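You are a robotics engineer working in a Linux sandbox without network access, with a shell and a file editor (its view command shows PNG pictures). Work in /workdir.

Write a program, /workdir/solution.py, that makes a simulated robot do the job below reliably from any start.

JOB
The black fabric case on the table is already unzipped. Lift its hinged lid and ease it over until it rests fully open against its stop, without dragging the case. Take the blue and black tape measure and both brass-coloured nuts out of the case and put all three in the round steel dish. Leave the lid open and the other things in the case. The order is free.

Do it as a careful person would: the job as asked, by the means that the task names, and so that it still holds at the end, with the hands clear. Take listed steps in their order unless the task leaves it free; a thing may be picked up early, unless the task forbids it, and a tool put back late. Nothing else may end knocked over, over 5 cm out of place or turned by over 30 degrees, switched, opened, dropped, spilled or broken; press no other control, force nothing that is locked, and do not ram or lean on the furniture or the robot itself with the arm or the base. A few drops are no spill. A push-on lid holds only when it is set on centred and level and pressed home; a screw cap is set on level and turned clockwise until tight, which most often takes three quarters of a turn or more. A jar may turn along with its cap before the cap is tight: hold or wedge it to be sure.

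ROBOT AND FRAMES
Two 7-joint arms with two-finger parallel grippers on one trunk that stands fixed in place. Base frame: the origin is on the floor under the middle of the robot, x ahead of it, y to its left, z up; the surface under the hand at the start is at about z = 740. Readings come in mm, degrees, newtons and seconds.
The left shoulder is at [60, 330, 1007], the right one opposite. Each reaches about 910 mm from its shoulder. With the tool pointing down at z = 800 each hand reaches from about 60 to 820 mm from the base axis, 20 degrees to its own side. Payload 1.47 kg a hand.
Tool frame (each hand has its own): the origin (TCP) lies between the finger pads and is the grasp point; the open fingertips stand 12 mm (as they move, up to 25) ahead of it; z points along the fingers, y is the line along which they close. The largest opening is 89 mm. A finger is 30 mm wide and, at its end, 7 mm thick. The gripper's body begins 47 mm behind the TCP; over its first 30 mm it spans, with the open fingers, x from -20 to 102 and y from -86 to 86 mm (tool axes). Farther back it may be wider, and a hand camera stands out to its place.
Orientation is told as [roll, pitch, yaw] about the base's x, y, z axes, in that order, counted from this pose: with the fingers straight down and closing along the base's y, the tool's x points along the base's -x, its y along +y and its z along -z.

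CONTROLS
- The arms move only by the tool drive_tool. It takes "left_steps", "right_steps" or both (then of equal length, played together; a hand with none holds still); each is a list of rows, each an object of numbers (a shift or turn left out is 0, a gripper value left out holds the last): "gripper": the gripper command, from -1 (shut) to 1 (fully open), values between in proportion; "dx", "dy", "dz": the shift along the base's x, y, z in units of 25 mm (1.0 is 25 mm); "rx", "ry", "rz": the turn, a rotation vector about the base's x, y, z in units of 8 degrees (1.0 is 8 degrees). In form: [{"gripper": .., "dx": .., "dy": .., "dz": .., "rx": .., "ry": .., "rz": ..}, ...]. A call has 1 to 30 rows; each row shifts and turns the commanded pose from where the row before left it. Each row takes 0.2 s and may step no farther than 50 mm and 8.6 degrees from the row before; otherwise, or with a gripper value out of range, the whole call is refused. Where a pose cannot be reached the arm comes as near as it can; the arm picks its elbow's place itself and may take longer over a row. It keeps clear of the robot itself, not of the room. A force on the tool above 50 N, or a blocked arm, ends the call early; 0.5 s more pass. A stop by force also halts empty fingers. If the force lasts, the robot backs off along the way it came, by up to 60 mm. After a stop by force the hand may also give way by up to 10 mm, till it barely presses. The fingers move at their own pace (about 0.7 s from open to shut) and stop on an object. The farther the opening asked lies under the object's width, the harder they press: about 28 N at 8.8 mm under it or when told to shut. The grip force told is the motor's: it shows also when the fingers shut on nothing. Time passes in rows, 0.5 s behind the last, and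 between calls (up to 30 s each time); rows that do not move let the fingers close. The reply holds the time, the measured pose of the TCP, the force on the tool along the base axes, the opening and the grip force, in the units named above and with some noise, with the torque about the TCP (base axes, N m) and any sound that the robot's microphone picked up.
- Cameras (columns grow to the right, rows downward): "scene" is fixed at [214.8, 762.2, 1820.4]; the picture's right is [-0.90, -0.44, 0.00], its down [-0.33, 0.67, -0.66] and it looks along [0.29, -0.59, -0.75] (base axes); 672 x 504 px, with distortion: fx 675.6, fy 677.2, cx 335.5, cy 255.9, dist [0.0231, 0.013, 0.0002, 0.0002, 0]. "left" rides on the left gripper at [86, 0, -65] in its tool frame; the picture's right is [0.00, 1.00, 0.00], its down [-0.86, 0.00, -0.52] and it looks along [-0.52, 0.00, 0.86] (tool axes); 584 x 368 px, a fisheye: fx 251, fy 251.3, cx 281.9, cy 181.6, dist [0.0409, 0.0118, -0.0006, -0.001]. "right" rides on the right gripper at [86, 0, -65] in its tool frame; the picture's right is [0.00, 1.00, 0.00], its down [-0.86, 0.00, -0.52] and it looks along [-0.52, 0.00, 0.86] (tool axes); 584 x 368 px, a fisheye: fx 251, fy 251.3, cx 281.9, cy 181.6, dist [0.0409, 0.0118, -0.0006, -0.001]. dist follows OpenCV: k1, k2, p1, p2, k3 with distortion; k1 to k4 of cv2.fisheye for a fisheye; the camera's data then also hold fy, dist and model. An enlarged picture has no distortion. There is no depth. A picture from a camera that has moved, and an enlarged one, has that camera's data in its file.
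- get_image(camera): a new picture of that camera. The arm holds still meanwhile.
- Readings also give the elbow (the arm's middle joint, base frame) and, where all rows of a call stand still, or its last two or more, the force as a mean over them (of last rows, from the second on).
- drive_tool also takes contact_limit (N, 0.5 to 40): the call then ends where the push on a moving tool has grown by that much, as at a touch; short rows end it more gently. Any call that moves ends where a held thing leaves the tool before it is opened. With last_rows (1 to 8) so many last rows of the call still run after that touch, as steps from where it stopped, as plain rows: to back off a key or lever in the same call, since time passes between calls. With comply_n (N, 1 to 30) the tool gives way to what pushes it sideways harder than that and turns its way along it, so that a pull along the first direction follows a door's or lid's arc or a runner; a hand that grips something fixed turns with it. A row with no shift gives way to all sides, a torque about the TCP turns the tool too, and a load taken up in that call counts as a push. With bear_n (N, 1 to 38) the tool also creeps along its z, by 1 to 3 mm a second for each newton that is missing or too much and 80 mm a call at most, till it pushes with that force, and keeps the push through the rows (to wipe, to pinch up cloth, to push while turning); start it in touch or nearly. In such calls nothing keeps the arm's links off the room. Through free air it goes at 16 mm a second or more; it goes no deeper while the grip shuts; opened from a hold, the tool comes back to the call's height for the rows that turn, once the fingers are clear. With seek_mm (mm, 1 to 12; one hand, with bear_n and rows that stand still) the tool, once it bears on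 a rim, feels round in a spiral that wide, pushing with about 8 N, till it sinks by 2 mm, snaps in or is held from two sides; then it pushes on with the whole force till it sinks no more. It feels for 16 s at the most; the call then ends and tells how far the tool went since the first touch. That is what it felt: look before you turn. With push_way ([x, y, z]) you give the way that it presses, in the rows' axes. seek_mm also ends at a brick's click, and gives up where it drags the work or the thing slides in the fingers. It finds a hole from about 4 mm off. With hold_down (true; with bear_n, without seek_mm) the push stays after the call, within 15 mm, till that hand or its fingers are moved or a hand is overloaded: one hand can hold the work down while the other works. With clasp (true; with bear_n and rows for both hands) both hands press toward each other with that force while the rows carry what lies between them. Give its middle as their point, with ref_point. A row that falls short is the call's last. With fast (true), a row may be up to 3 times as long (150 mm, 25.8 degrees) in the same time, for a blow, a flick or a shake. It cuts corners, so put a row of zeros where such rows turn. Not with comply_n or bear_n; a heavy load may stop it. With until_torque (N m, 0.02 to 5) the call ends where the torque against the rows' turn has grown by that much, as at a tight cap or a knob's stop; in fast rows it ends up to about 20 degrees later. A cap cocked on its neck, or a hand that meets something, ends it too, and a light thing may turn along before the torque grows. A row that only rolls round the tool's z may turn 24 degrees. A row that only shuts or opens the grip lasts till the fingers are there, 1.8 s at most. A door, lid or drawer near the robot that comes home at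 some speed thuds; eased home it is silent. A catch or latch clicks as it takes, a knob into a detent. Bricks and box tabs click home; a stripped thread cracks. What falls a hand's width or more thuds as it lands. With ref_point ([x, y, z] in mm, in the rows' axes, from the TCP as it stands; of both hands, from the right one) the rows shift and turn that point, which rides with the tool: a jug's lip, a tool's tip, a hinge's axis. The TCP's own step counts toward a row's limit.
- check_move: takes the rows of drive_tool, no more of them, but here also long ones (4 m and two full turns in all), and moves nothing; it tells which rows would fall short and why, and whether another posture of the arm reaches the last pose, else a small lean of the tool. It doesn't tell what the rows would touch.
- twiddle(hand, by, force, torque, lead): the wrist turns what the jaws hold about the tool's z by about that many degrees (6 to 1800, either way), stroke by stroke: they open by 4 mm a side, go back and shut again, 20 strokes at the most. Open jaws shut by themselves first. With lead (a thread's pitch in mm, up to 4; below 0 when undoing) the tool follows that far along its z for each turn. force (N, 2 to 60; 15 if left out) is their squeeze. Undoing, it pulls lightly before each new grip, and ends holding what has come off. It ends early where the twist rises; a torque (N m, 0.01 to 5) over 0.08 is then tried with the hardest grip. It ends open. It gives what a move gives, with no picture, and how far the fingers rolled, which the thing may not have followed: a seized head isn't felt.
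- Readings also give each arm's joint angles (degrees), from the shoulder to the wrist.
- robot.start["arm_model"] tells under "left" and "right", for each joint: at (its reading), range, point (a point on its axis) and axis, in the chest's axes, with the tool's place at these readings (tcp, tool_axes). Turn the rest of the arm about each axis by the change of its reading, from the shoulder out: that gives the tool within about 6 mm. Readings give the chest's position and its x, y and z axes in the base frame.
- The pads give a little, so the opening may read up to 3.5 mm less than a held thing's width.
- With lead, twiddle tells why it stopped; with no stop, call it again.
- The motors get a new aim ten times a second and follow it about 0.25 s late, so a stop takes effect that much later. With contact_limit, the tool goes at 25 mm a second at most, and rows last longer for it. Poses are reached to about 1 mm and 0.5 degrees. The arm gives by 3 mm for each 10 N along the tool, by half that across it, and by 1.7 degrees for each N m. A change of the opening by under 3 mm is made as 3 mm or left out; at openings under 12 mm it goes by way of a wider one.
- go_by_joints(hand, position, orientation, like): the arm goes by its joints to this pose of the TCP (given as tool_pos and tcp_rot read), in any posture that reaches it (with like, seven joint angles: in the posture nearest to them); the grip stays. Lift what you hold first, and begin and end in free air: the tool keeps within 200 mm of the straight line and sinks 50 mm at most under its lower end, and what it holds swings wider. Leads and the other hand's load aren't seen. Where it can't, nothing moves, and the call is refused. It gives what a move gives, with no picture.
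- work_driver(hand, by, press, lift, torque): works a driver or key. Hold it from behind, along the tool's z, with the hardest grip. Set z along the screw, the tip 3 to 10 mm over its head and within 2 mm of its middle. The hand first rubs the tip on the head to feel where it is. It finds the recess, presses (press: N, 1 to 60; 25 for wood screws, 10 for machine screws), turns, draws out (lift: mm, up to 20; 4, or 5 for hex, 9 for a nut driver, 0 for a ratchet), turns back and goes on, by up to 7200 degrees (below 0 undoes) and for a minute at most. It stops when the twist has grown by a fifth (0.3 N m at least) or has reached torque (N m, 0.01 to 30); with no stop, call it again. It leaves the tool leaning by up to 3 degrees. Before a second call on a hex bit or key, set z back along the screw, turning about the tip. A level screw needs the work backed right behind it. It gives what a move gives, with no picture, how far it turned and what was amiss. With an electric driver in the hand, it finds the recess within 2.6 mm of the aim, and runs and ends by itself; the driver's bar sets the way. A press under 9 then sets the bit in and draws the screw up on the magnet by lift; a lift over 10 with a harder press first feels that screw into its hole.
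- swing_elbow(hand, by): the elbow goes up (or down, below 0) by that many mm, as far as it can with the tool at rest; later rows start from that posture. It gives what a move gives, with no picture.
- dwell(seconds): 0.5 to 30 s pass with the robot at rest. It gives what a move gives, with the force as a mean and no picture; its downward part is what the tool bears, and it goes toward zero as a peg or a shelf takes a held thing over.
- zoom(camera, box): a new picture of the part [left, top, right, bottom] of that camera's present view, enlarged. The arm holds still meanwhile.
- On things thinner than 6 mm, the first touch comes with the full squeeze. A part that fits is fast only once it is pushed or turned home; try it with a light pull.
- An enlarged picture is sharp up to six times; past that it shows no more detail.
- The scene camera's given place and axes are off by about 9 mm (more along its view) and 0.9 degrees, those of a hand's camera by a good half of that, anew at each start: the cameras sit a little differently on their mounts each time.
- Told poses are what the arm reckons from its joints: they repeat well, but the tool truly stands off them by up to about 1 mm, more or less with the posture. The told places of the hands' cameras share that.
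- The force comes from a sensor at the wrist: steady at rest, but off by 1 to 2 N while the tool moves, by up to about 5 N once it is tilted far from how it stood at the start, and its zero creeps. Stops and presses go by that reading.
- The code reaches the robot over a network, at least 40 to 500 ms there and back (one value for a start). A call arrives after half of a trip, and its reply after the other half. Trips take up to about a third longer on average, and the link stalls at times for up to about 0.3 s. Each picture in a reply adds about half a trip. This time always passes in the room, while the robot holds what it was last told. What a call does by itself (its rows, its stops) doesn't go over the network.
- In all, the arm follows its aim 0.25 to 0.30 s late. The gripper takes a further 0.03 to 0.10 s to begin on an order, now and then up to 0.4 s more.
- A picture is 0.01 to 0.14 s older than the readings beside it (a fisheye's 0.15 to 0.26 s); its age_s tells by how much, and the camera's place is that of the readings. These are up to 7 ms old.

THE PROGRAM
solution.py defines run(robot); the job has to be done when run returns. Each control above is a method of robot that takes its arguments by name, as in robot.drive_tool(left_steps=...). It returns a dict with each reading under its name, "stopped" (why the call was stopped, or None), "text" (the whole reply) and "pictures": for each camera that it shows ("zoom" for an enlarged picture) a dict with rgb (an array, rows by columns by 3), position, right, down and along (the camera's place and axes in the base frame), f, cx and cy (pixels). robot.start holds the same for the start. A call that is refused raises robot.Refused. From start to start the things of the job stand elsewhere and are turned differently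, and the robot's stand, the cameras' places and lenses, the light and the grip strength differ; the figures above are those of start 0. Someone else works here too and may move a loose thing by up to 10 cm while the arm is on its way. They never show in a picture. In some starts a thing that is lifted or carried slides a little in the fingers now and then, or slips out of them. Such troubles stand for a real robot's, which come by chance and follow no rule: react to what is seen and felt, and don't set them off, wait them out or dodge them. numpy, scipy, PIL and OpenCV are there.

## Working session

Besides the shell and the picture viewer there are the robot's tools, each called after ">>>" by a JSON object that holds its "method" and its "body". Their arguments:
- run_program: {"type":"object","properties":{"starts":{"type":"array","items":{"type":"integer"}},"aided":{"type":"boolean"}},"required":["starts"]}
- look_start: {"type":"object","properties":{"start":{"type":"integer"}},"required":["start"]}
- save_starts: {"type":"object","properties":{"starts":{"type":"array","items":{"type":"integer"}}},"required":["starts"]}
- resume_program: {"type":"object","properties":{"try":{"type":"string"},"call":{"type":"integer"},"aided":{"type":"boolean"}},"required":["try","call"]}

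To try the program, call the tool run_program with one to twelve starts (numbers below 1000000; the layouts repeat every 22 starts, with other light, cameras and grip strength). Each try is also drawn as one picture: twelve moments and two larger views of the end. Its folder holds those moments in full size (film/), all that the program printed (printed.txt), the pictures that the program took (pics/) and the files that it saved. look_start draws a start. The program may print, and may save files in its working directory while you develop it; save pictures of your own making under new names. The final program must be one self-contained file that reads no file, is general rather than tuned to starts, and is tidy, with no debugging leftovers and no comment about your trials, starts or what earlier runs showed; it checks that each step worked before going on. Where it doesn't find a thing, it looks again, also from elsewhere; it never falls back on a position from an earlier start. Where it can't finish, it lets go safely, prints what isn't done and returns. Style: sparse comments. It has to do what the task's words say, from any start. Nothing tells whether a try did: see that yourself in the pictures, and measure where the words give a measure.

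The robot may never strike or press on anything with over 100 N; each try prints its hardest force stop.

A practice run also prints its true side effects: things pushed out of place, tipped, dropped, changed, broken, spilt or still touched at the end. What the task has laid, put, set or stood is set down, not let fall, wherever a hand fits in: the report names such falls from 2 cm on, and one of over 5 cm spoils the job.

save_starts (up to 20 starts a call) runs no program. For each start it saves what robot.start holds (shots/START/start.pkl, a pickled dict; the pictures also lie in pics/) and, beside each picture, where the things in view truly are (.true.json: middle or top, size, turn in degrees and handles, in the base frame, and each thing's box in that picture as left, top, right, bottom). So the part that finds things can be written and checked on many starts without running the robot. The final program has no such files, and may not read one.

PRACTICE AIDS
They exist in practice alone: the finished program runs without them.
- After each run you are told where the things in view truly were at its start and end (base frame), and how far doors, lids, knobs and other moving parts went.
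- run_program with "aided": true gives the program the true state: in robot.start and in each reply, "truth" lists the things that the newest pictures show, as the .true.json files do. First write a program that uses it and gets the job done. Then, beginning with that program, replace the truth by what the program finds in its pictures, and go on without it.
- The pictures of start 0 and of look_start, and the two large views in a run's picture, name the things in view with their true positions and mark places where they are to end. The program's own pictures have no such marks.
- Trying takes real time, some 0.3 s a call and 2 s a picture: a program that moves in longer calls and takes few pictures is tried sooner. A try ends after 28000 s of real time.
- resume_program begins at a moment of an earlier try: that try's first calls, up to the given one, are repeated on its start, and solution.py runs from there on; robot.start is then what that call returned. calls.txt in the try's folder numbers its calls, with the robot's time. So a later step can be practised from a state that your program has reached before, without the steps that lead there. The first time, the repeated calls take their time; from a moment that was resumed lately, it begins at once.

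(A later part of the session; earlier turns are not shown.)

```bash
cd /workdir/dev; cat src/2_things.py src/4_plan.py
```

```text
# ---------------------------------------------------------------- finding the nuts and the tape measure

def blobs(mask, least):
    count, labels, stats, _ = cv2.connectedComponentsWithStats(mask.astype(np.uint8))
    return [np.argwhere(labels == k)[:, ::-1] for k in range(1, count) if stats[k, cv2.CC_STAT_AREA] >= least]


def resting_place(view, pixel, lift, case, dish):
    """Where the pixel's ray comes within `lift` of what lies under it."""
    place = view.at_height(pixel, TABLE + 12 + lift)
    for _ in range(3):
        place = view.at_height(pixel, floor_height(place, case, dish) + lift)
    return place


def nuts_in(view, case, dish):
    """(nut, whether it shows whole) for each brass patch of a fitting size."""
    yellow, found = view.yellowness(), []
    for pixels in blobs((yellow > 0.21) & (view.usable > 0), 8):
        place = resting_place(view, pixels.mean(axis=0), 5.5, case, dish)
        shade = np.percentile(yellow[pixels[:, 1], pixels[:, 0]], 80)
        distance = np.linalg.norm(place - view.place)
        if not 0.25 < shade < np.interp(distance, (200, 250), (0.58, 0.44)) or distance > 2.8 * view.focal[0]:
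            continue
        flat = distance * view.flatten(view.place + distance * view.rays(pixels), place)
        along = (flat - flat.mean(axis=0)) @ np.linalg.svd(flat - flat.mean(axis=0), full_matrices=False)[2][0]
        first_of_pair = along < (along.min() + along.max()) / 2
        for part in (first_of_pair, ~first_of_pair) if 32 < np.ptp(along) < 60 else (np.ones(len(flat), bool),):
            narrow, wide = np.sort(cv2.minAreaRect(flat[part].astype(np.float32))[1]) + distance / view.focal[0]
            if 10 < wide < 31 and narrow > max(6, 0.3 * wide):
                moments = cv2.moments(cv2.convexHull(pixels[part].astype(np.float32)))
                middle = np.array([moments["m10"], moments["m01"]]) / max(moments["m00"], 1e-6)
                nut = Thing("nut", resting_place(view, middle, 5.5, case, dish), np.eye(3))
                in_sight = view.sees(view.project(nut.points())).mean()
                found.append((nut, bool(wide > 18.5 and narrow > 12 and in_sight > 0.85)))
    return found


def triangulate(nut, view, candidates, other):
    """The nut where its ray meets that of a candidate in the other view, or None; it may lie on top of something."""
    heights = nut.centre[2] + np.arange(70.0)[:, None]
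    line = view.at_height(view.project(nut.centre), heights)
    misses = [apart(line, other.at_height(other.project(seen.centre), heights)) for seen in candidates]
    miss = np.min(misses + [np.full(len(line), np.inf)], axis=0)
    rise = np.argmin(miss + 0.05 * np.arange(len(line)))
    return replace(nut, centre=line[rise * (rise > 8)]) if miss[rise] < 4 else None


def tape_marks():
    """The tape measure's surface as small patches: place, normal times area, the face they lie on, and whether blue."""
    disc = lattice(np.arange(-25, 26, 5), np.arange(-25, 26, 5), (0,))
    disc = disc[np.linalg.norm(disc, axis=1) < 26]
    beside_label = disc[(np.abs(disc[:, 0]) > 19) | (np.abs(disc[:, 1] + 2) > 11)]
    beside_clip = disc[(np.abs(disc[:, 0]) > 11) | (np.abs(disc[:, 1] + 1) > 21)]
    margin = np.vstack([circle(30, 24), lattice((-29, 29), (-29, -22), (0,)), lattice((-22, 22), (-29,), (0,))])
    marks = []
    for side, face in ((1, beside_label), (-1, beside_clip)):
        marks += [(p + 15.5 * side * UP, 34 * side * UP, side, False) for p in margin]
        marks += [(p + 17.6 * side * UP, 25 * side * UP, side, True) for p in face]
        marks += [(26.5 * way + 16.4 * side * UP, 20 * way, side, True) for way in circle(1, 24)]
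    for angle, across in product((38, 44.5, 51, 57.5), (-6, -2, 2, 6)):
        marks.append((37 * level(angle) + across * UP, 16 * level(angle), 0, True))
    band = [(33.5 * level(a), level(a)) for a in range(0, 181, 10)]
    band += [(33.5 * level(a) + s * level(a + 90), level(a)) for a, steps in
             ((0, range(-30, 0, 6)), (180, range(6, 31, 6)), (270, range(-30, 31, 6))) for s in steps]
    for (p, way), across in product(band, (-12.5, -6, 0, 6, 12.5)):
        if abs(across) > 10 or not 25 < azimuth(p) < 65:
            marks.append((p + across * UP, 34 * way, 0, False))
    places, areas, sides, blue = map(np.array, zip(*marks))
    return places - [1.5, 0, 0], areas, sides, blue


class TapeFinder:
    """Fits the tape measure's blue and black parts to pictures by trying many poses and refining the best."""
    PLACES, AREAS, SIDES, BLUE = tape_marks()
    GLOSSY = BLUE & (AREAS[:, 2] != 0)
    STANCES = np.array([spin([90, 0, 0]), spin([90, 0, 0]) @ spin(90 * UP), spin([90, 0, 0]) @ spin(-90 * UP),
                        np.eye(3), spin([180, 0, 0])])

    def __init__(self, views):
        self.views, self.stereo, self.maps = views, len(views) > 1, []
        self.random = np.random.default_rng(0)
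        for view in views:
            blueness = view.blueness()
            blue = np.clip((blueness - 0.14) / 0.12, 0, 1)
            warmest = np.interp(view.grey, (45, 85), (0.28, 0.13))
            neutral = np.clip(np.minimum(0.07 - blueness, blueness + warmest) / 0.05, 0, 1)
            black = neutral * np.clip((125 - view.grey) / 30, 0, 1)
            self.maps.append((np.dstack([blue, black, np.ones_like(blue)]) * view.usable[..., None]).astype(np.float32))

    def overlap(self, centres, axes, blur):
        """For each pose and patch, the area that shows the right colour and the area in sight."""
        places = centres[:, None] + self.PLACES @ axes.transpose(0, 2, 1)
        shown, area = 0, 0
        for view, colours in zip(self.views, self.maps):
            towards = unit(np.einsum("ni,nij->nj", view.place - centres, axes)[:, None] - self.PLACES)
            slant = towards[..., 2] * self.SIDES
            facing = np.maximum((towards * self.AREAS).sum(axis=-1), 0) * (slant > -0.15)
            facing *= np.where(self.GLOSSY, np.clip(4 * slant - 1, 0, 1), 1)  # at a grazing angle the discs mirror
            blurred = cv2.GaussianBlur(colours, (0, 0), blur)
            blue, black, seen = np.moveaxis(sample(blurred, view.project(places)), -1, 0)
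            shown, area = shown + facing * np.where(self.BLUE, blue, black), area + facing * seen
        return shown, area

    def refine(self, centres, axes, floor, loose):
        """The best pose near the given ones and how well its colours match; a loose fit may also lean.

        One picture tells no height, so the tape measure is then taken to rest on the floor.
        """
        shape = Thing("tape", np.zeros(3), np.eye(3)).points()
        for size in (8, 6, 4, 3, 2, 1.4, 1, 0.6, 0):
            shown, area = self.overlap(centres, axes, max(size / 4, 0.7))
            gap = np.minimum(centres[:, 2] + (axes[:, 2] @ shape.T).min(axis=1) - floor, 0 if self.stereo else np.inf)
            lean = np.sqrt(np.maximum(1 - np.abs(axes[:, 2]).max(axis=1), 0))
            score = (shown - 0.55 * area) @ np.where(self.BLUE, 1.5, 0.5) / len(self.views)
            score += 30 * axes[:, 2, 1] - 12 * np.abs(gap) - (100 if self.stereo else 400) * lean
            best = np.argsort(-score)[:int(4 + 4 * size)]
            if size == 0:
                break
            pick = np.r_[best, self.random.choice(best, 900 if self.stereo else 260)]
            noise = self.random.normal(0, size, (len(pick), 6)) * [0.6, 0.6, 0.3, 1, 1, 1.5]
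            noise[:, 2:5] *= 2 if self.stereo else loose * (self.random.random((len(pick), 1)) < 0.5)
            noise[:len(best)] = 0
            centres = centres[pick] + noise[:, :3]
            axes = Rotation.from_rotvec(noise[:, 3:], degrees=True).as_matrix() @ axes[pick]
        k = best[0]
        shares = [shown[k, part].sum() / max(area[k, part].sum(), 200) for part in (self.BLUE, ~self.BLUE)]
        return Thing("tape", centres[k] - gap[k] * UP, axes[k]), min(shares)

    def track(self, tape):
        return self.refine(tape.centre[None], tape.axes[None], tape.bottom, False)

    def search(self, near, floor):
        count = 6000 if self.stereo else 1500
        stances = self.STANCES[self.random.choice(5, count, p=(0.4, 0.1, 0.1, 0.2, 0.2))]
        axes = Rotation.from_rotvec(self.random.uniform(0, 2 * np.pi, (count, 1)) * UP).as_matrix() @ stances
        centres = at_height(near, floor) + self.random.normal(0, 14, (count, 3)) * [1, 1, 0]
        centres[:, 2] += np.abs(axes[:, 2]) @ Thing.HALVES["tape"]
        if self.stereo:
            centres[:, 2] += self.random.uniform(0, Case.RIM, count)
            axes = Rotation.from_rotvec(self.random.normal(0, 15, (count, 3)), degrees=True).as_matrix() @ axes
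        return self.refine(centres, axes, floor, True)


def sag_of(view, load, place, axes):
    """How far a held thing has slid down between the pads, judged by its outline; a little goes unnoticed."""
    def body(p):
        seated = replace(load, centre=load.centre + [p[0], 0, p[1]], axes=spin([0, p[2], 0]) @ load.axes)
        return place + seated.points() @ axes.T

    fits = [fit_outline(lambda p: [body(p)], (0, slide, 0), (4, 8, 5), [view], lambda v: v.grey,
                        (14, 9, 6, 4, 3), slack=2.0) for slide in (0, 12, 24)]
    best = max(fits, key=lambda fit: fit.evidence)
    return np.clip(body(np.zeros(3))[:, 2].min() - body(best.found)[:, 2].min() - 5, 0, 35)


def blue_places(view, case, dish):
    """Places that show enough blue for the tape measure, the likeliest first."""
    groups = []
    for pixels in blobs((view.blueness() > 0.26) & (view.usable > 0), 12):
        place = resting_place(view, pixels.mean(axis=0), 40, case, dish)
        area = len(pixels) * (np.linalg.norm(place - view.place) / view.focal[0]) ** 2
        if area < 4000 and np.linalg.norm(place - view.place) < 2.8 * view.focal[0]:
            groups.append((area, place))
    places = []
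    for _, place in sorted(groups, key=lambda group: -group[0]):
        close = [(area, other) for area, other in groups if apart(place, other) < 50]
        areas, others = zip(*close)
        if sum(areas) > 150 and all(apart(place, known) > 60 for known in places):
            places.append(np.average(others, axis=0, weights=areas))
    return places


def clutter_around(view, thing, case, known):
    """A function that tells what share of some places shows neither bare floor nor a known thing."""
    reach = 80
    plane = ground_plan(at_height(thing.centre, thing.bottom + 3), reach, 1.0)
    pixels = view.project(plane)
    covers = [thing.points()] + (case.bodies() if case.outside(thing.centre) > 0 else [])
    others = cv2.erode(sample(view.usable & (1 - view.paint(covers)), pixels), np.ones((9, 9), np.uint8))
    others &= clearance(plane[:, :, None], known) > 5
    image = cv2.GaussianBlur(np.log(sample(view.grey, pixels) + 20), (0, 0), 1.0)
    near = image[(others > 0) & (apart(plane, thing.centre) < thing.half[0] + 35)]
    odd = np.maximum(np.hypot(*np.gradient(image)) / 0.045, np.abs(image - np.median(np.r_[near, 4.0])) / 0.35)
    taken = cv2.GaussianBlur(np.clip(2 * odd - 1.5, 0, 1) * others, (0, 0), 1.5).astype(np.float32)
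    return lambda places: sample(taken, (places - thing.centre)[:, 1::-1] + reach).mean()
# ---------------------------------------------------------------- planning

HOVER = 75.0
CROSSING = 70.0


@dataclass
class Grasp:
    """`rise` is how far above `place` the fingers close to pass over flat things; a `blind` grasp is not aimed anew."""
    hand: Hand
    place: np.ndarray
    axes: np.ndarray
    opening: float
    cost: float
    rise: float = 0.0
    blind: bool = False


def lid_path(case, end, tilt, hold=166):
    """Poses that go around the lid's corner, and poses that guide it loosely to its stop, `hold` from the hinge."""
    upright = attitude(case.yaw + 90 + 90 * end, tilt, case.yaw + 90 + 90 * end)
    thickness = Case.LID_OUTER - Case.LID_INNER
    last = Case.STOP + 2

    def pose(angle, out=0.0):
        roll = np.clip(angle - 90, -30, 48)
        skew = np.radians(angle - 90 - roll)
        radius = np.interp(angle, [130, Case.STOP], [hold, 178])
        narrowing = np.interp(angle, [case.angle, case.angle + 12], [58, 28])
        opening = max(narrowing, thickness + 15 + 42 * abs(np.sin(skew)))
        resting = Case.LID_OUTER - (opening / 2 - (Case.LID_EDGE - radius) * np.sin(skew)) / np.cos(skew)
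        height = np.interp(angle, [case.angle, case.angle + 30], [(Case.LID_INNER + Case.LID_OUTER) / 2, resting])
        place = case.hinge + replace(case, angle=angle).lid_axes @ [105 * end, radius + out, height]
        return place, spin(roll * level(case.yaw)) @ upright, opening

    angles = np.r_[np.arange(case.angle, last - 12, 2.0), np.arange(max(case.angle, last - 12), last + 0.1, 0.75)]
    place, axes, opening = pose(case.angle)
    back = -unit(axes[:, 2] - case.lid_axes[:, 2] * (axes[:, 2] @ case.lid_axes[:, 2]))
    entry = [(place + d * back, axes, opening) for d in np.arange(95, -1, -5)]
    return entry, [pose(a) for a in angles] + [pose(last, out) for out in np.arange(3, 46, 3)]


def plan_lid(hands, case, dish):
    """The hand, the lid's corner and the tilt that open the lid with most reach to spare."""
    plans = []
    for hand, end, tilt in product(hands, (-1, 1), (45, 30, 15)):
        entry, arc = lid_path(case, end, tilt)
        poses = entry[::4] + arc[::4] + arc[-1:]
        if not all(hand.reaches(place, axes) for place, axes, _ in poses):
            continue
        points = np.vstack([place + gripper_points(opening) @ axes.T for place, axes, opening in poses])
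        if points[:, 2].min() > TABLE + 8 and dish.distance(points).min() > 8:
            plans.append((max(hand.stretch(*pose[:2]) for pose in poses) - 2 * tilt, hand, end, tilt))
    if not plans:
        raise Trouble("no hand reaches the lid")
    return min(plans, key=lambda plan: plan[0])[1:]


def grasp_attitudes(hand, thing):
    """The ways to close on the thing as (axes, width between the pads, cost), the cheapest first."""
    outward, normal = hand.outward(thing.centre), thing.axes[:, 2]
    if thing.kind == "nut":
        lines = [(outward + 90 + turn, 21.0, 0.0) for turn in range(-90, 90, 15)]
    elif thing.on_edge:
        lines = [(azimuth(normal), 2 * thing.half[2], 0.0)]
    else:
        lines = [(azimuth(thing.axes[:, k]) + turn, 2 * thing.half[k] + abs(turn) / 5, abs(turn) / 3 - 2 * k)
                 for k in (0, 1) for turn in (0, -15, 15, -30, 30)]
        lines = [(closing, width, cost + 30 * abs(normal @ level(closing))) for closing, width, cost in lines]
    ways = []
    for (closing, width, cost), side in product(lines, (-90, 90)):
        heading = closing + side
        twist = wrap(heading - outward)
        forward = level(heading) * np.sign(np.cos(np.radians(twist)) + 1e-6)
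        sideways = level(closing) * np.sign(level(closing) @ level(outward) + 1e-6)
        for lean, tip in product(range(0, 51, 4), (0, 6, 12, 18)):
            slant = lean * forward + tip * sideways
            axes = attitude(heading, np.linalg.norm(slant), azimuth(slant))
            if thing.kind == "tape" and thing.on_edge and tip == 0:
                axes = spin(np.degrees(np.cross(axes[:, 1], normal * np.sign(normal @ axes[:, 1])))) @ axes
            ways.append((axes, width, cost + 0.25 * lean + 1.2 * tip + abs(twist) / 30))
    return sorted(ways, key=lambda way: way[2])


@cache
def swept_by_fingertips(opening):
    return lattice(range(-16, 17, 4), np.linspace(-1, 1, 27) * (opening / 2 + 7), (fingertip(opening),))


def room_at(place, axes, opening, obstacles):
    """Least distance of the obstacles from the gripper and the gap between its fingers, on the way down to the pose."""
    points = place + gripper_points(opening) @ axes.T
    between = place + swept_by_fingertips(opening) @ axes.T
    return clearance(np.vstack([between] + [points + h * UP for h in (0, 12, 30)]), obstacles)


def grasp_place(thing, axes, width, opening, offset):
    """The tool's place that holds the thing `offset` off its usual seat in the fingers."""
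    if thing.kind == "tape" and thing.on_edge:
        return thing.centre - axes @ np.add(offset, (0, 0, 12))
    place = thing.centre - axes @ np.add(offset, (np.clip(-30 * axes[2, 0], -7, 7), 0, fingertip(width) - 4))
    lowest = (place + swept_by_fingertips(opening) @ axes.T)[:, 2].min()
    gap = lowest - (thing.centre[2] - thing.half[2])
    if thing.kind == "nut":
        return place + (2 - gap) * UP
    return place + (3 + fingertip(width) - fingertip(opening) - gap) * axes[:, 2] / axes[2, 2]


def purchase(nut, place, axes):
    """The share of a nut's flat that the worse of the two pads covers."""
    across = unit(at_height(axes[:, 1], 0))
    flats = lattice((-9.5, 9.5), np.linspace(-5, 5, 6), np.linspace(-5, 5, 8)) @ [across, np.cross(UP, across), UP]
    x, _, z = ((nut.centre + flats - place) @ axes).T
    return ((np.abs(x) < 13.7) & (z < fingertip(19))).reshape(2, -1).mean(axis=1).min()


def plan_grasp(hand, thing, obstacles, clutter, failed):
    """The cheapest way for this hand to take the thing, shunning the closing lines of failed grasps."""
    if thing.kind == "nut":
        fits = [(44, (0, 0, 0), 0), (36, (0, 0, 0), 2), (30, (0, 0, 0), 5)]
        fits += [(36, (dx, dy, 0), 5) for dx, dy in product((-8, 0, 8), (-5, 0, 5)) if dx or dy]
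    elif thing.on_edge:
        fits = [(62, (0, 0, 0), 0), (50, (0, 0, 0), 3), (62, (0, 0, 9), 4), (50, (0, -5, 0), 5), (50, (0, 5, 0), 5)]
    else:
        fits = [(FULL_OPENING, (dx, dy, 0), abs(dx) / 3 + abs(dy) / 2) for dx, dy in product((0, -12, 12), (0, -5, 5))]
    best = None
    for axes, width, base_cost in grasp_attitudes(hand, thing):
        if best and base_cost > best.cost:
            break
        for opening, offset, extra in fits:
            place = grasp_place(thing, axes, width, opening, offset)
            if not all(hand.reaches(place + h * UP, axes) for h in (0, HOVER + 25)):
                break
            swept = place + swept_by_fingertips(opening) @ axes.T
            taken = clutter(swept) if swept[:, 2].min() < thing.bottom + 12 else 0.0
            rise = 5.3 if taken > 0.03 else 0.0
            hold = purchase(thing, place + rise * UP, axes) if thing.kind == "nut" else 1.0
            if hold < 0.3:
                continue
            room = room_at(place, axes, opening, obstacles)
            cost = base_cost + extra + 10 * (1 - hold) + 1.5 * max(0, 7 - room) + 4 * max(0, 2 - room)
            cost += 22 * np.sqrt(taken) + 8 * sum(abs(old.axes[:, 1] @ axes[:, 1]) > 0.93 for old in failed if old)
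            if room > -0.5 and (best is None or cost < best.cost):
                best = Grasp(hand, place, axes, opening, cost, rise)
    return best


def plan_slide(nut, obstacles, clutter, shoulder):
    """The shift along the floor that takes a nut to where there is room around it."""
    def crowding(shift):
        goal = nut.centre + shift
        lane = (np.linspace(nut.centre + 0.2 * shift, goal, 8)[:, None] + circle(7, 8)).reshape(-1, 3)
        around = goal + np.vstack([circle(radius, 24) for radius in (12, 20, 28)])
        column = np.linspace(goal, goal + 45 * UP, 6)
        cramped = 2 * max(0, -clearance(lane, obstacles)) + 0.03 * max(0, 40 - clearance(column, obstacles))
        return 3 * np.sqrt(clutter(lane)) + 2 * clutter(around) + cramped + apart(goal, shoulder) / 800

    return min((length * level(way) for length, way in product((25, 35), range(0, 360, 15))), key=crowding)


def plan_press(hand, nut, obstacles, shift):
    """The cheapest way for this hand to stand its shut fingertips on the nut and follow the shift.

    They bear behind the nut's middle, or it would tip over.
    """
    heel = nut.centre - 5 * unit(shift)
    best = None
    for axes, _, base_cost in grasp_attitudes(hand, nut):
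        if best and base_cost > best.cost:
            break
        for dx, dy in product((0, -7, 7), (0, -2.5, 2.5, -5, 5)):
            place = heel - axes @ [dx + np.clip(-120 * axes[2, 0], -14, 14), dy, fingertip(0)]
            place += (nut.centre[2] + nut.half[2] - (place + swept_by_fingertips(0) @ axes.T)[:, 2].min()) * UP
            if not all(hand.reaches(p, axes) for p in (place, place + shift, place + (HOVER + 25) * UP)):
                break
            room = min(room_at(place + share * shift, axes, 0, obstacles) for share in (0, 0.5, 1))
            cost = base_cost + np.hypot(dx, 2 * dy) + max(0, 2 - room)
            if room > -1 and (best is None or cost < best.cost):
                best = Grasp(hand, place, axes, 44.0, cost)
    return best


def leeway(points, dish, placed, nudge=0.0):
    """Clearance in the dish; a standing tape measure could be tipped over, a lying one may be pushed by `nudge`."""
    others = [clearance(points, [thing]) + 4 * (thing.kind == "nut") + nudge * thing.lying for thing in placed]
    return np.min([dish.distance(points, from_within=True).min(axis=-1) + 2, *others], axis=0)


def plan_set_down(hand, dish, placed, more_to_come, margin, nudge):
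    """Pose at which the load stands on the dish's floor, `margin` clear of the wall and of what lies there already."""
    source, upright = hand.taken_at
    thing = hand.load_at(source, upright)
    floor = dish.origin + Dish.FLOOR * UP
    grid = floor + lattice(np.arange(-54, 55, 4), np.arange(-54, 55, 4), (0,))
    grid = grid[apart(grid, floor) <= 54]
    free = np.min([o.distance(grid + 8 * UP) for o in [dish] + placed], axis=0)
    spots = grid[free > min(thing.half[2], free.max() - 2)]
    raised = (thing.centre[2] - thing.bottom) * UP
    shape = np.vstack([source + gripper_points(min(hand.opening + 9, FULL_OPENING)) @ upright.T, thing.points()])
    shape = shape[shape[:, 2] < thing.bottom + 95] - thing.centre
    facing = wrap(hand.outward(floor) - swing_and_heading(upright)[1])
    out_of_the_way = apart(spots, source) * (0.08 if thing.kind == "tape" else -0.04)
    best = None
    for twist in range(-120, 121, 15):
        turn = spin((facing + twist) * UP)
        axes, offset = turn @ upright, raised + turn @ (source - thing.centre)
        room = leeway(spots[:, None] + raised + shape @ turn.T, dish, placed, nudge)
        score = 3 * np.minimum(room, margin) + 0.2 * np.minimum(room, 2 * margin) - abs(twist) / 25 + out_of_the_way
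        if more_to_come:
            taken = replace(thing, centre=raised, axes=turn @ thing.axes)
            score += 0.7 * np.minimum(taken.distance(grid[None, ::3] + 8 * UP - spots[:, None]), free[::3]).max(axis=1)
        for i in np.argsort(-score)[:40]:
            if best and score[i] <= best[0]:
                break
            if all(hand.reaches(spots[i] + offset + h * UP, axes) for h in (0, HOVER)):
                best = (score[i], spots[i] + offset, axes)
    if not best:
        raise Trouble("the hand does not reach into the dish")
    return best[1:]


def plan_carry(hand, place, axes, dish, placed):
    """Places for the tool that end over `place`, as low as the load and the fingers clear everything."""
    shape = np.vstack([gripper_points(hand.opening), hand.load.points()]) @ axes.T
    back = min(apart(hand.place, place), 130) * unit(at_height(hand.place - place, 0))
    needed = np.clip(leeway(place + shape, dish, placed) - 1, 3, 7)
    on_table = TABLE - shape[:, 2].min()
    tape_lies_about = all(thing.kind != "tape" for thing in [hand.load] + placed)
    least = 100 if tape_lies_about else Dish.RIM + 8 + 0.75 * hand.load.half[2]
    for lift, bend in product(np.arange(least, 130, 5), (0, -25, 25, -50, 50)):
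        over = at_height(place, on_table + lift)
        line = np.linspace(over + spin(bend * UP) @ back, over, 30)
        gate = at_height(line[0], on_table + max(lift, CROSSING))
        rim = line[np.argmax(apart(line + axes @ hand.load.centre, dish.origin) < Dish.RIM_RADIUS)]
        if hand.reaches(gate, axes) and leeway(line[:, None] + shape, dish, placed).min() > needed:
            return [gate, rim, over]
    return [over]


def view_pose(hand, target, distance, slant, side, lowest):
    """A pose that shows the target from `distance`, `slant` off the vertical towards the azimuth `side`."""
    eye = target + distance * (UP * np.cos(np.radians(slant)) + level(side) * np.sin(np.radians(slant)))
    for back in (0, 15, 30, 45):
        outward = hand.outward(target)
        tilt = spin(back * level(outward - 90))
        for lean in (20, 10, 30, 0):
            axes = tilt @ spin(0.7 * slant * level(side + 90)) @ attitude(outward, lean, outward)
            place = target + tilt @ (eye - target) - axes @ CAMERA_ON_TOOL
            if hand.reaches(place, axes) and (place + gripper_points(FULL_OPENING) @ axes.T)[:, 2].min() > lowest:
                return place, axes
    return None
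```

```bash
cd /workdir; md5sum solution.py; tail -12 solution.py; cp solution.py dev/final_v7.py
```

```text
fd9eaba96b05f6293c768a3ed9725b2c  solution.py
        if undone:
            print("Not done: " + "; ".join(undone))
        else:
            print("Done: the lid is open and all three things are in the dish.")


def run(robot):
    job = Job(robot)
    with noting_trouble():
        job.work()
    job.withdraw()
    job.report()
```

>>> {"method": "run_program", "body": {"starts": [2000,2001,2002,2003,2004,2005,2006,2007,2008,2009,2010]}}

```text
start 2000: the program ran to its end; ended at 240 s after 129 calls; force stops 0; side effects: none; picture: runs/037_start2000/film.png
truly, at the start (base frame, mm): case lid middle [726.0, 48.0, 845.0], turned to 49.6 degrees (shut 0.0, open 170.0); tape measure middle [735.0, 89.0, 776.0], turned 10.0 degrees; parts dish middle [282.0, 72.0, 761.0], turned 45.0 degrees; axle nut middle [705.0, 126.0, 748.0], turned -90.0 degrees; axle nut middle [711.0, 50.0, 748.0], turned -70.0 degrees
truly, at the end (base frame, mm): case lid middle [756.0, -90.0, 774.0], turned to 170.0 degrees (shut 0.0, open 170.0); tape measure middle [256.0, 65.0, 787.0], turned -79.0 degrees; parts dish middle [282.0, 72.0, 761.0], turned 45.0 degrees; axle nut middle [300.0, 101.0, 759.0], turned 176.0 degrees; axle nut middle [311.0, 62.0, 759.0], turned -77.0 degrees; display lead middle [573.0, 389.0, 752.0]; plus key middle [566.0, 296.0, 785.0], slid to -0.0 (shut 0.0, open 2.0); power key middle [553.0, 294.0, 771.0], slid to -0.0 (shut 0.0, open 2.0); minus key middle [540.0, 292.0, 757.0], slid to -0.0 (shut 0.0, open 2.0); handlebar display middle [583.0, 269.0, 767.0], turned -90.0 degrees; cut-off brake middle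 [618.0, -358.0, 756.0], turned -90.0 degrees
truly, parts that move: case lid turns from 0 (shut) to 170 (open) degrees: 49.6 at the start, 49.6 to 170 on the way, 170 at the end; minus key slides from 0 (shut) to 2 (open) mm: -0 at the start, -0 to -0 on the way, -0 at the end; power key slides from 0 (shut) to 2 (open) mm: -0 at the start, -0 to -0 on the way, -0 at the end; plus key slides from 0 (shut) to 2 (open) mm: -0 at the start, -0 to -0 on the way, -0 at the end; right clamp screw turns from 0 (shut) to 360 (open) degrees: -0 at the start, -0 to -0 on the way, -0 at the end; zip slider slides from 0 (shut) to 197 (open) mm: 197 at the start, 197 to 197 on the way, 197 at the end; right clamp band turns from 0 (shut) to 15 (open) degrees: 0 at the start, 0 to 0 on the way, 0 at the end; left clamp screw turns from 0 (shut) to 360 (open) degrees: 0 at the start, 0 to 0 on the way, 0 at the end
Done: the lid is open and all three things are in the dish.

start 2001: the program ran to its end; ended at 244 s after 128 calls; force stops 0; side effects: none; picture: runs/037_start2001/film.png
truly, at the start (base frame, mm): case lid middle [776.0, 98.0, 845.0], turned to 49.6 degrees (shut 0.0, open 170.0); tape measure middle [785.0, 139.0, 776.0], turned 10.0 degrees; parts dish middle [449.0, 283.0, 761.0], turned -97.0 degrees; axle nut middle [755.0, 176.0, 748.0], turned -90.0 degrees; axle nut middle [761.0, 100.0, 748.0], turned -70.0 degrees; plus key middle [616.0, 346.0, 785.0], slid to -0.0 (shut 0.0, open 2.0); power key middle [603.0, 344.0, 771.0], slid to -0.0 (shut 0.0, open 2.0); minus key middle [590.0, 342.0, 757.0], slid to -0.0 (shut 0.0, open 2.0); handlebar display middle [633.0, 319.0, 767.0], turned -90.0 degrees
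truly, at the end (base frame, mm): case lid middle [806.0, -40.0, 774.0], turned to 170.0 degrees (shut 0.0, open 170.0); tape measure middle [437.0, 308.0, 787.0], turned 8.0 degrees; parts dish middle [449.0, 283.0, 761.0], turned -97.0 degrees; axle nut middle [474.0, 272.0, 759.0], turned -145.0 degrees; axle nut middle [435.0, 248.0, 759.0], turned -8.0 degrees; plus key middle [616.0, 346.0, 785.0], slid to -0.0 (shut 0.0, open 2.0); power key middle [603.0, 344.0, 771.0], slid to -0.0 (shut 0.0, open 2.0); minus key middle [590.0, 342.0, 757.0], slid to -0.0 (shut 0.0, open 2.0); display lead middle [623.0, 439.0, 752.0]; handlebar display middle [633.0, 319.0, 767.0], turned -90.0 degrees
truly, parts that move: case lid turns from 0 (shut) to 170 (open) degrees: 49.6 at the start, 49.6 to 170 on the way, 170 at the end; plus key slides from 0 (shut) to 2 (open) mm: -0 at the start, -0 to -0 on the way, -0 at the end; power key slides from 0 (shut) to 2 (open) mm: -0 at the start, -0 to -0 on the way, -0 at the end; minus key slides from 0 (shut) to 2 (open) mm: -0 at the start, -0 to -0 on the way, -0 at the end; throttle grip turns from 0 (shut) to 65 (open) degrees: -0 at the start, -0 to -0 on the way, -0 at the end; right clamp screw turns from 0 (shut) to 360 (open) degrees: -0 at the start, -0 to -0 on the way, -0 at the end; zip slider slides from 0 (shut) to 197 (open) mm: 197 at the start, 197 to 197 on the way, 197 at the end; right clamp band turns from 0 (shut) to 15 (open) degrees: 0 at the start, 0 to 0 on the way, 0 at the end
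Done: the lid is open and all three things are in the dish.

start 2002: the program ran to its end; ended at 217 s after 128 calls; force stops 0; side effects: none; picture: runs/037_start2002/film.png
truly, at the start (base frame, mm): case lid middle [776.0, 98.0, 845.0], turned to 49.6 degrees (shut 0.0, open 170.0); tape measure middle [785.0, 139.0, 776.0], turned 10.0 degrees; parts dish middle [336.0, 121.0, 761.0], turned -86.0 degrees; axle nut middle [755.0, 176.0, 748.0], turned -90.0 degrees; axle nut middle [761.0, 100.0, 748.0], turned -70.0 degrees
truly, at the end (base frame, mm): case lid middle [806.0, -40.0, 774.0], turned to 170.0 degrees (shut 0.0, open 170.0); tape measure middle [311.0, 111.0, 787.0], turned -67.0 degrees; parts dish middle [336.0, 121.0, 761.0], turned -86.0 degrees; axle nut middle [364.0, 115.0, 759.0], turned -82.0 degrees; axle nut middle [351.0, 161.0, 759.0], turned -157.0 degrees; plus key middle [616.0, 346.0, 785.0], slid to -0.0 (shut 0.0, open 2.0); power key middle [603.0, 344.0, 771.0], slid to -0.0 (shut 0.0, open 2.0); minus key middle [590.0, 342.0, 757.0], slid to -0.0 (shut 0.0, open 2.0); display lead middle [623.0, 439.0, 752.0]; handlebar display middle [633.0, 319.0, 767.0], turned -90.0 degrees
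truly, parts that move: case lid turns from 0 (shut) to 170 (open) degrees: 49.6 at the start, 49.6 to 170 on the way, 170 at the end; minus key slides from 0 (shut) to 2 (open) mm: -0 at the start, -0 to -0 on the way, -0 at the end; power key slides from 0 (shut) to 2 (open) mm: -0 at the start, -0 to -0 on the way, -0 at the end; zip slider slides from 0 (shut) to 197 (open) mm: 197 at the start, 197 to 197 on the way, 197 at the end; right clamp screw turns from 0 (shut) to 360 (open) degrees: -0 at the start, -0 to -0 on the way, -0 at the end; plus key slides from 0 (shut) to 2 (open) mm: -0 at the start, -0 to -0 on the way, -0 at the end; right clamp band turns from 0 (shut) to 15 (open) degrees: 0 at the start, 0 to 0 on the way, 0 at the end; left clamp screw turns from 0 (shut) to 360 (open) degrees: 0 at the start, 0 to 0 on the way, 0 at the end
Done: the lid is open and all three things are in the dish.

start 2003: the program ran to its end; ended at 247 s after 127 calls; force stops 0; side effects: none; picture: runs/037_start2003/film.png
truly, at the start (base frame, mm): case lid middle [776.0, 98.0, 845.0], turned to 49.6 degrees (shut 0.0, open 170.0); tape measure middle [785.0, 139.0, 776.0], turned 10.0 degrees; parts dish middle [473.0, -108.0, 761.0], turned 40.0 degrees; axle nut middle [755.0, 176.0, 748.0], turned -90.0 degrees; axle nut middle [761.0, 100.0, 748.0], turned -70.0 degrees
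truly, at the end (base frame, mm): case lid middle [806.0, -40.0, 774.0], turned to 170.0 degrees (shut 0.0, open 170.0); tape measure middle [456.0, -126.0, 787.0], turned -46.0 degrees; parts dish middle [473.0, -108.0, 761.0], turned 40.0 degrees; axle nut middle [504.0, -114.0, 759.0], turned 163.0 degrees; axle nut middle [483.0, -74.0, 759.0], turned -114.0 degrees; plus key middle [616.0, 346.0, 785.0], slid to -0.0 (shut 0.0, open 2.0); power key middle [603.0, 344.0, 771.0], slid to -0.0 (shut 0.0, open 2.0); minus key middle [590.0, 342.0, 757.0], slid to -0.0 (shut 0.0, open 2.0); display lead middle [623.0, 439.0, 752.0]; handlebar display middle [633.0, 319.0, 767.0], turned -90.0 degrees
truly, parts that move: case lid turns from 0 (shut) to 170 (open) degrees: 49.6 at the start, 49.6 to 170 on the way, 170 at the end; plus key slides from 0 (shut) to 2 (open) mm: -0 at the start, -0 to -0 on the way, -0 at the end; power key slides from 0 (shut) to 2 (open) mm: -0 at the start, -0 to -0 on the way, -0 at the end; minus key slides from 0 (shut) to 2 (open) mm: -0 at the start, -0 to -0 on the way, -0 at the end; right clamp screw turns from 0 (shut) to 360 (open) degrees: -0 at the start, -0 to -0 on the way, -0 at the end; zip slider slides from 0 (shut) to 197 (open) mm: 197 at the start, 197 to 197 on the way, 197 at the end; left clamp screw turns from 0 (shut) to 360 (open) degrees: 0 at the start, 0 to 0 on the way, 0 at the end; right clamp band turns from 0 (shut) to 15 (open) degrees: 0 at the start, 0 to 0 on the way, 0 at the end
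Done: the lid is open and all three things are in the dish.

start 2004: the program ran to its end; ended at 204 s after 127 calls; force stops 0; side effects: none; picture: runs/037_start2004/film.png
truly, at the start (base frame, mm): case lid middle [776.0, 98.0, 845.0], turned to 49.6 degrees (shut 0.0, open 170.0); tape measure middle [785.0, 139.0, 776.0], turned 10.0 degrees; parts dish middle [463.0, -33.0, 761.0], turned -92.0 degrees; axle nut middle [755.0, 176.0, 748.0], turned -90.0 degrees; axle nut middle [761.0, 100.0, 748.0], turned -70.0 degrees; handlebar display middle [633.0, 319.0, 767.0], turned -90.0 degrees; kit hex key middle [690.0, 121.0, 745.0], turned -70.0 degrees
truly, at the end (base frame, mm): case lid middle [806.0, -40.0, 774.0], turned to 170.0 degrees (shut 0.0, open 170.0); tape measure middle [445.0, -50.0, 787.0], turned -41.0 degrees; parts dish middle [463.0, -33.0, 761.0], turned -92.0 degrees; axle nut middle [492.0, -24.0, 759.0], turned -59.0 degrees; axle nut middle [466.0, 12.0, 759.0], turned -147.0 degrees; plus key middle [616.0, 346.0, 785.0], slid to -0.0 (shut 0.0, open 2.0); power key middle [603.0, 344.0, 771.0], slid to -0.0 (shut 0.0, open 2.0); minus key middle [590.0, 342.0, 757.0], slid to -0.0 (shut 0.0, open 2.0); display lead middle [623.0, 439.0, 752.0]; handlebar display middle [633.0, 319.0, 767.0], turned -90.0 degrees
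truly, parts that move: case lid turns from 0 (shut) to 170 (open) degrees: 49.6 at the start, 49.6 to 170 on the way, 170 at the end; plus key slides from 0 (shut) to 2 (open) mm: -0 at the start, -0 to -0 on the way, -0 at the end; power key slides from 0 (shut) to 2 (open) mm: -0 at the start, -0 to -0 on the way, -0 at the end; minus key slides from 0 (shut) to 2 (open) mm: -0 at the start, -0 to -0 on the way, -0 at the end; right clamp screw turns from 0 (shut) to 360 (open) degrees: -0 at the start, -0 to -0 on the way, -0 at the end; zip slider slides from 0 (shut) to 197 (open) mm: 197 at the start, 197 to 197 on the way, 197 at the end; left clamp screw turns from 0 (shut) to 360 (open) degrees: 0 at the start, 0 to 0 on the way, 0 at the end; right clamp band turns from 0 (shut) to 15 (open) degrees: 0 at the start, 0 to 0 on the way, 0 at the end
Done: the lid is open and all three things are in the dish.

start 2005: the program ran to its end; ended at 227 s after 139 calls; force stops 0; side effects: none; picture: runs/037_start2005/film.png
truly, at the start (base frame, mm): case lid middle [776.0, 98.0, 845.0], turned to 49.6 degrees (shut 0.0, open 170.0); tape measure middle [785.0, 139.0, 776.0], turned 10.0 degrees; parts dish middle [377.0, 166.0, 761.0], turned -115.0 degrees; axle nut middle [755.0, 176.0, 748.0], turned -90.0 degrees; axle nut middle [761.0, 100.0, 748.0], turned -70.0 degrees; handlebar display middle [633.0, 319.0, 767.0], turned -90.0 degrees
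truly, at the end (base frame, mm): case lid middle [806.0, -40.0, 774.0], turned to 170.0 degrees (shut 0.0, open 170.0); tape measure middle [364.0, 144.0, 787.0], turned -27.0 degrees; parts dish middle [377.0, 166.0, 761.0], turned -115.0 degrees; axle nut middle [406.0, 179.0, 759.0], turned -59.0 degrees; axle nut middle [371.0, 206.0, 759.0], turned -118.0 degrees; plus key middle [616.0, 346.0, 785.0], slid to -0.0 (shut 0.0, open 2.0); power key middle [603.0, 344.0, 771.0], slid to -0.0 (shut 0.0, open 2.0); minus key middle [590.0, 342.0, 757.0], slid to -0.0 (shut 0.0, open 2.0); display lead middle [623.0, 439.0, 752.0]; handlebar display middle [633.0, 319.0, 767.0], turned -90.0 degrees
truly, parts that move: case lid turns from 0 (shut) to 170 (open) degrees: 49.6 at the start, 49.6 to 170 on the way, 170 at the end; minus key slides from 0 (shut) to 2 (open) mm: -0 at the start, -0 to -0 on the way, -0 at the end; power key slides from 0 (shut) to 2 (open) mm: -0 at the start, -0 to -0 on the way, -0 at the end; plus key slides from 0 (shut) to 2 (open) mm: -0 at the start, -0 to -0 on the way, -0 at the end; right clamp screw turns from 0 (shut) to 360 (open) degrees: -0 at the start, -0 to -0 on the way, -0 at the end; zip slider slides from 0 (shut) to 197 (open) mm: 197 at the start, 197 to 197 on the way, 197 at the end; right clamp band turns from 0 (shut) to 15 (open) degrees: 0 at the start, 0 to 0 on the way, 0 at the end; left clamp screw turns from 0 (shut) to 360 (open) degrees: 0 at the start, 0 to 0 on the way, 0 at the end
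the nut is not where it was
Done: the lid is open and all three things are in the dish.

start 2006: the program ran to its end; ended at 216 s after 128 calls; force stops 0; side effects: none; picture: runs/037_start2006/film.png
truly, at the start (base frame, mm): case lid middle [726.0, 99.0, 845.0], turned to 49.6 degrees (shut 0.0, open 170.0); tape measure middle [735.0, 140.0, 776.0], turned 10.0 degrees; parts dish middle [384.0, -97.0, 761.0], turned -23.0 degrees; axle nut middle [705.0, 176.0, 748.0], turned -90.0 degrees; axle nut middle [711.0, 101.0, 748.0], turned -70.0 degrees
truly, at the end (base frame, mm): case lid middle [756.0, -39.0, 774.0], turned to 170.0 degrees (shut 0.0, open 170.0); tape measure middle [358.0, -107.0, 787.0], turned -68.0 degrees; parts dish middle [384.0, -97.0, 761.0], turned -23.0 degrees; axle nut middle [406.0, -66.0, 759.0], turned 170.0 degrees; axle nut middle [411.0, -105.0, 759.0], turned -83.0 degrees; plus key middle [566.0, 346.0, 785.0], slid to -0.0 (shut 0.0, open 2.0); power key middle [553.0, 344.0, 771.0], slid to -0.0 (shut 0.0, open 2.0); minus key middle [540.0, 343.0, 757.0], slid to -0.0 (shut 0.0, open 2.0); display lead middle [573.0, 439.0, 752.0]; handlebar display middle [583.0, 319.0, 767.0], turned -90.0 degrees; throttle grip middle [654.0, 431.0, 760.0], turned to -0.0 degrees (shut 0.0, open 65.0)
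truly, parts that move: case lid turns from 0 (shut) to 170 (open) degrees: 49.6 at the start, 49.6 to 170 on the way, 170 at the end; throttle grip turns from 0 (shut) to 65 (open) degrees: -0 at the start, -0 to -0 on the way, -0 at the end; plus key slides from 0 (shut) to 2 (open) mm: -0 at the start, -0 to -0 on the way, -0 at the end; power key slides from 0 (shut) to 2 (open) mm: -0 at the start, -0 to -0 on the way, -0 at the end; minus key slides from 0 (shut) to 2 (open) mm: -0 at the start, -0 to -0 on the way, -0 at the end; zip slider slides from 0 (shut) to 197 (open) mm: 197 at the start, 197 to 197 on the way, 197 at the end; right clamp screw turns from 0 (shut) to 360 (open) degrees: -0 at the start, -0 to -0 on the way, -0 at the end; right clamp band turns from 0 (shut) to 15 (open) degrees: 0 at the start, 0 to 0 on the way, 0 at the end
Done: the lid is open and all three things are in the dish.

start 2007: the program ran to its end; ended at 222 s after 129 calls; force stops 0; side effects: none; picture: runs/037_start2007/film.png
truly, at the start (base frame, mm): case lid middle [726.0, 98.0, 845.0], turned to 49.6 degrees (shut 0.0, open 170.0); tape measure middle [735.0, 139.0, 776.0], turned 10.0 degrees; parts dish middle [445.0, 78.0, 761.0], turned 175.0 degrees; axle nut middle [705.0, 176.0, 748.0], turned -90.0 degrees; axle nut middle [711.0, 100.0, 748.0], turned -70.0 degrees; handlebar display middle [583.0, 319.0, 767.0], turned -90.0 degrees
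truly, at the end (base frame, mm): case lid middle [756.0, -40.0, 774.0], turned to 170.0 degrees (shut 0.0, open 170.0); tape measure middle [430.0, 57.0, 787.0], turned -33.0 degrees; parts dish middle [445.0, 78.0, 761.0], turned 175.0 degrees; axle nut middle [438.0, 113.0, 759.0], turned -154.0 degrees; axle nut middle [476.0, 84.0, 759.0], turned -50.0 degrees; plus key middle [566.0, 346.0, 785.0], slid to -0.0 (shut 0.0, open 2.0); power key middle [553.0, 344.0, 771.0], slid to -0.0 (shut 0.0, open 2.0); minus key middle [540.0, 342.0, 757.0], slid to -0.0 (shut 0.0, open 2.0); display lead middle [573.0, 439.0, 752.0]; handlebar display middle [583.0, 319.0, 767.0], turned -90.0 degrees; throttle grip middle [655.0, 431.0, 760.0], turned to -0.0 degrees (shut 0.0, open 65.0)
truly, parts that move: case lid turns from 0 (shut) to 170 (open) degrees: 49.6 at the start, 49.6 to 170 on the way, 170 at the end; plus key slides from 0 (shut) to 2 (open) mm: -0 at the start, -0 to -0 on the way, -0 at the end; power key slides from 0 (shut) to 2 (open) mm: -0 at the start, -0 to -0 on the way, -0 at the end; minus key slides from 0 (shut) to 2 (open) mm: -0 at the start, -0 to -0 on the way, -0 at the end; right clamp screw turns from 0 (shut) to 360 (open) degrees: -0 at the start, -0 to -0 on the way, -0 at the end; zip slider slides from 0 (shut) to 197 (open) mm: 197 at the start, 197 to 197 on the way, 197 at the end; right clamp band turns from 0 (shut) to 15 (open) degrees: 0 at the start, 0 to 0 on the way, 0 at the end; throttle grip turns from 0 (shut) to 65 (open) degrees: -0 at the start, -0 to -0 on the way, -0 at the end
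Done: the lid is open and all three things are in the dish.

start 2008: the program ran to its end; ended at 255 s after 127 calls; force stops 0; side effects: none; picture: runs/037_start2008/film.png
truly, at the start (base frame, mm): case lid middle [726.0, 99.0, 845.0], turned to 49.6 degrees (shut 0.0, open 170.0); tape measure middle [735.0, 140.0, 776.0], turned 10.0 degrees; parts dish middle [367.0, -63.0, 761.0], turned 29.0 degrees; axle nut middle [705.0, 176.0, 748.0], turned -90.0 degrees; axle nut middle [711.0, 101.0, 748.0], turned -70.0 degrees; cut-off brake middle [618.0, -308.0, 756.0], turned -90.0 degrees; plus key middle [566.0, 346.0, 785.0], slid to -0.0 (shut 0.0, open 2.0); handlebar display middle [583.0, 319.0, 767.0], turned -90.0 degrees; power key middle [553.0, 344.0, 771.0], slid to -0.0 (shut 0.0, open 2.0)
truly, at the end (base frame, mm): case lid middle [756.0, -39.0, 774.0], turned to 170.0 degrees (shut 0.0, open 170.0); tape measure middle [346.0, -82.0, 787.0], turned -51.0 degrees; parts dish middle [367.0, -63.0, 761.0], turned 29.0 degrees; axle nut middle [398.0, -65.0, 759.0], turned -68.0 degrees; axle nut middle [369.0, -27.0, 759.0], turned -156.0 degrees; plus key middle [566.0, 346.0, 785.0], slid to -0.0 (shut 0.0, open 2.0); power key middle [553.0, 344.0, 771.0], slid to -0.0 (shut 0.0, open 2.0); minus key middle [540.0, 343.0, 757.0], slid to -0.0 (shut 0.0, open 2.0); display lead middle [573.0, 439.0, 752.0]; handlebar display middle [583.0, 319.0, 767.0], turned -90.0 degrees; throttle grip middle [654.0, 431.0, 760.0], turned to -0.0 degrees (shut 0.0, open 65.0)
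truly, parts that move: case lid turns from 0 (shut) to 170 (open) degrees: 49.6 at the start, 49.6 to 170 on the way, 170 at the end; plus key slides from 0 (shut) to 2 (open) mm: -0 at the start, -0 to -0 on the way, -0 at the end; power key slides from 0 (shut) to 2 (open) mm: -0 at the start, -0 to -0 on the way, -0 at the end; minus key slides from 0 (shut) to 2 (open) mm: -0 at the start, -0 to -0 on the way, -0 at the end; throttle grip turns from 0 (shut) to 65 (open) degrees: -0 at the start, -0 to -0 on the way, -0 at the end; zip slider slides from 0 (shut) to 197 (open) mm: 197 at the start, 197 to 197 on the way, 197 at the end; right clamp screw turns from 0 (shut) to 360 (open) degrees: -0 at the start, -0 to -0 on the way, -0 at the end; right clamp band turns from 0 (shut) to 15 (open) degrees: 0 at the start, 0 to 0 on the way, 0 at the end
Done: the lid is open and all three things are in the dish.

start 2009: the program ran to its end; ended at 261 s after 146 calls; force stops 0; side effects: none; picture: runs/037_start2009/film.png
truly, at the start (base frame, mm): case lid middle [776.0, 98.0, 845.0], turned to 49.6 degrees (shut 0.0, open 170.0); tape measure middle [785.0, 139.0, 776.0], turned 10.0 degrees; parts dish middle [411.0, 292.0, 761.0], turned -121.0 degrees; axle nut middle [755.0, 176.0, 748.0], turned -90.0 degrees; axle nut middle [761.0, 100.0, 748.0], turned -70.0 degrees
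truly, at the end (base frame, mm): case lid middle [807.0, -40.0, 774.0], turned to 170.0 degrees (shut 0.0, open 170.0); tape measure middle [405.0, 317.0, 787.0], turned 9.0 degrees; parts dish middle [411.0, 292.0, 761.0], turned -121.0 degrees; axle nut middle [432.0, 270.0, 759.0], turned -78.0 degrees; axle nut middle [386.0, 257.0, 759.0], turned -6.0 degrees; plus key middle [616.0, 346.0, 785.0], slid to -0.0 (shut 0.0, open 2.0); power key middle [603.0, 344.0, 771.0], slid to -0.0 (shut 0.0, open 2.0); minus key middle [590.0, 342.0, 757.0], slid to -0.0 (shut 0.0, open 2.0); display lead middle [623.0, 439.0, 752.0]; handlebar display middle [633.0, 319.0, 767.0], turned -90.0 degrees
truly, parts that move: case lid turns from 0 (shut) to 170 (open) degrees: 49.6 at the start, 49.6 to 170 on the way, 170 at the end; plus key slides from 0 (shut) to 2 (open) mm: -0 at the start, -0 to -0 on the way, -0 at the end; power key slides from 0 (shut) to 2 (open) mm: -0 at the start, -0 to -0 on the way, -0 at the end; minus key slides from 0 (shut) to 2 (open) mm: -0 at the start, -0 to -0 on the way, -0 at the end; zip slider slides from 0 (shut) to 197 (open) mm: 197 at the start, 197 to 197 on the way, 197 at the end; right clamp screw turns from 0 (shut) to 360 (open) degrees: -0 at the start, -0 to -0 on the way, -0 at the end; right clamp band turns from 0 (shut) to 15 (open) degrees: 0 at the start, 0 to 0 on the way, 0 at the end; left clamp screw turns from 0 (shut) to 360 (open) degrees: 0 at the start, 0 to 0 on the way, 0 at the end
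the nut slipped out of the fingers
Done: the lid is open and all three things are in the dish.

start 2010: the program ran to its end; ended at 233 s after 146 calls; force stops 0; side effects: none; picture: runs/037_start2010/film.png
truly, at the start (base frame, mm): case lid middle [776.0, 99.0, 845.0], turned to 49.6 degrees (shut 0.0, open 170.0); tape measure middle [785.0, 140.0, 776.0], turned 10.0 degrees; parts dish middle [509.0, 107.0, 761.0], turned 96.0 degrees; axle nut middle [755.0, 176.0, 748.0], turned -90.0 degrees; axle nut middle [761.0, 101.0, 748.0], turned -70.0 degrees
truly, at the end (base frame, mm): case lid middle [806.0, -40.0, 774.0], turned to 170.0 degrees (shut 0.0, open 170.0); tape measure middle [499.0, 84.0, 787.0], turned -26.0 degrees; parts dish middle [509.0, 107.0, 761.0], turned 96.0 degrees; axle nut middle [539.0, 120.0, 759.0], turned -39.0 degrees; axle nut middle [508.0, 147.0, 759.0], turned -147.0 degrees; plus key middle [616.0, 346.0, 785.0], slid to -0.0 (shut 0.0, open 2.0); power key middle [603.0, 344.0, 771.0], slid to -0.0 (shut 0.0, open 2.0); minus key middle [590.0, 343.0, 757.0], slid to -0.0 (shut 0.0, open 2.0); display lead middle [623.0, 439.0, 752.0]; handlebar display middle [633.0, 319.0, 767.0], turned -90.0 degrees
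truly, parts that move: case lid turns from 0 (shut) to 170 (open) degrees: 49.6 at the start, 49.6 to 170 on the way, 170 at the end; plus key slides from 0 (shut) to 2 (open) mm: -0 at the start, -0 to -0 on the way, -0 at the end; power key slides from 0 (shut) to 2 (open) mm: -0 at the start, -0 to -0 on the way, -0 at the end; minus key slides from 0 (shut) to 2 (open) mm: -0 at the start, -0 to -0 on the way, -0 at the end; right clamp screw turns from 0 (shut) to 360 (open) degrees: -0 at the start, -0 to -0 on the way, -0 at the end; zip slider slides from 0 (shut) to 197 (open) mm: 197 at the start, 197 to 197 on the way, 197 at the end; right clamp band turns from 0 (shut) to 15 (open) degrees: 0 at the start, 0 to 0 on the way, 0 at the end; left clamp screw turns from 0 (shut) to 360 (open) degrees: 0 at the start, 0 to 0 on the way, 0 at the end
the nut slipped out of the fingers
Done: the lid is open and all three things are in the dish.
```

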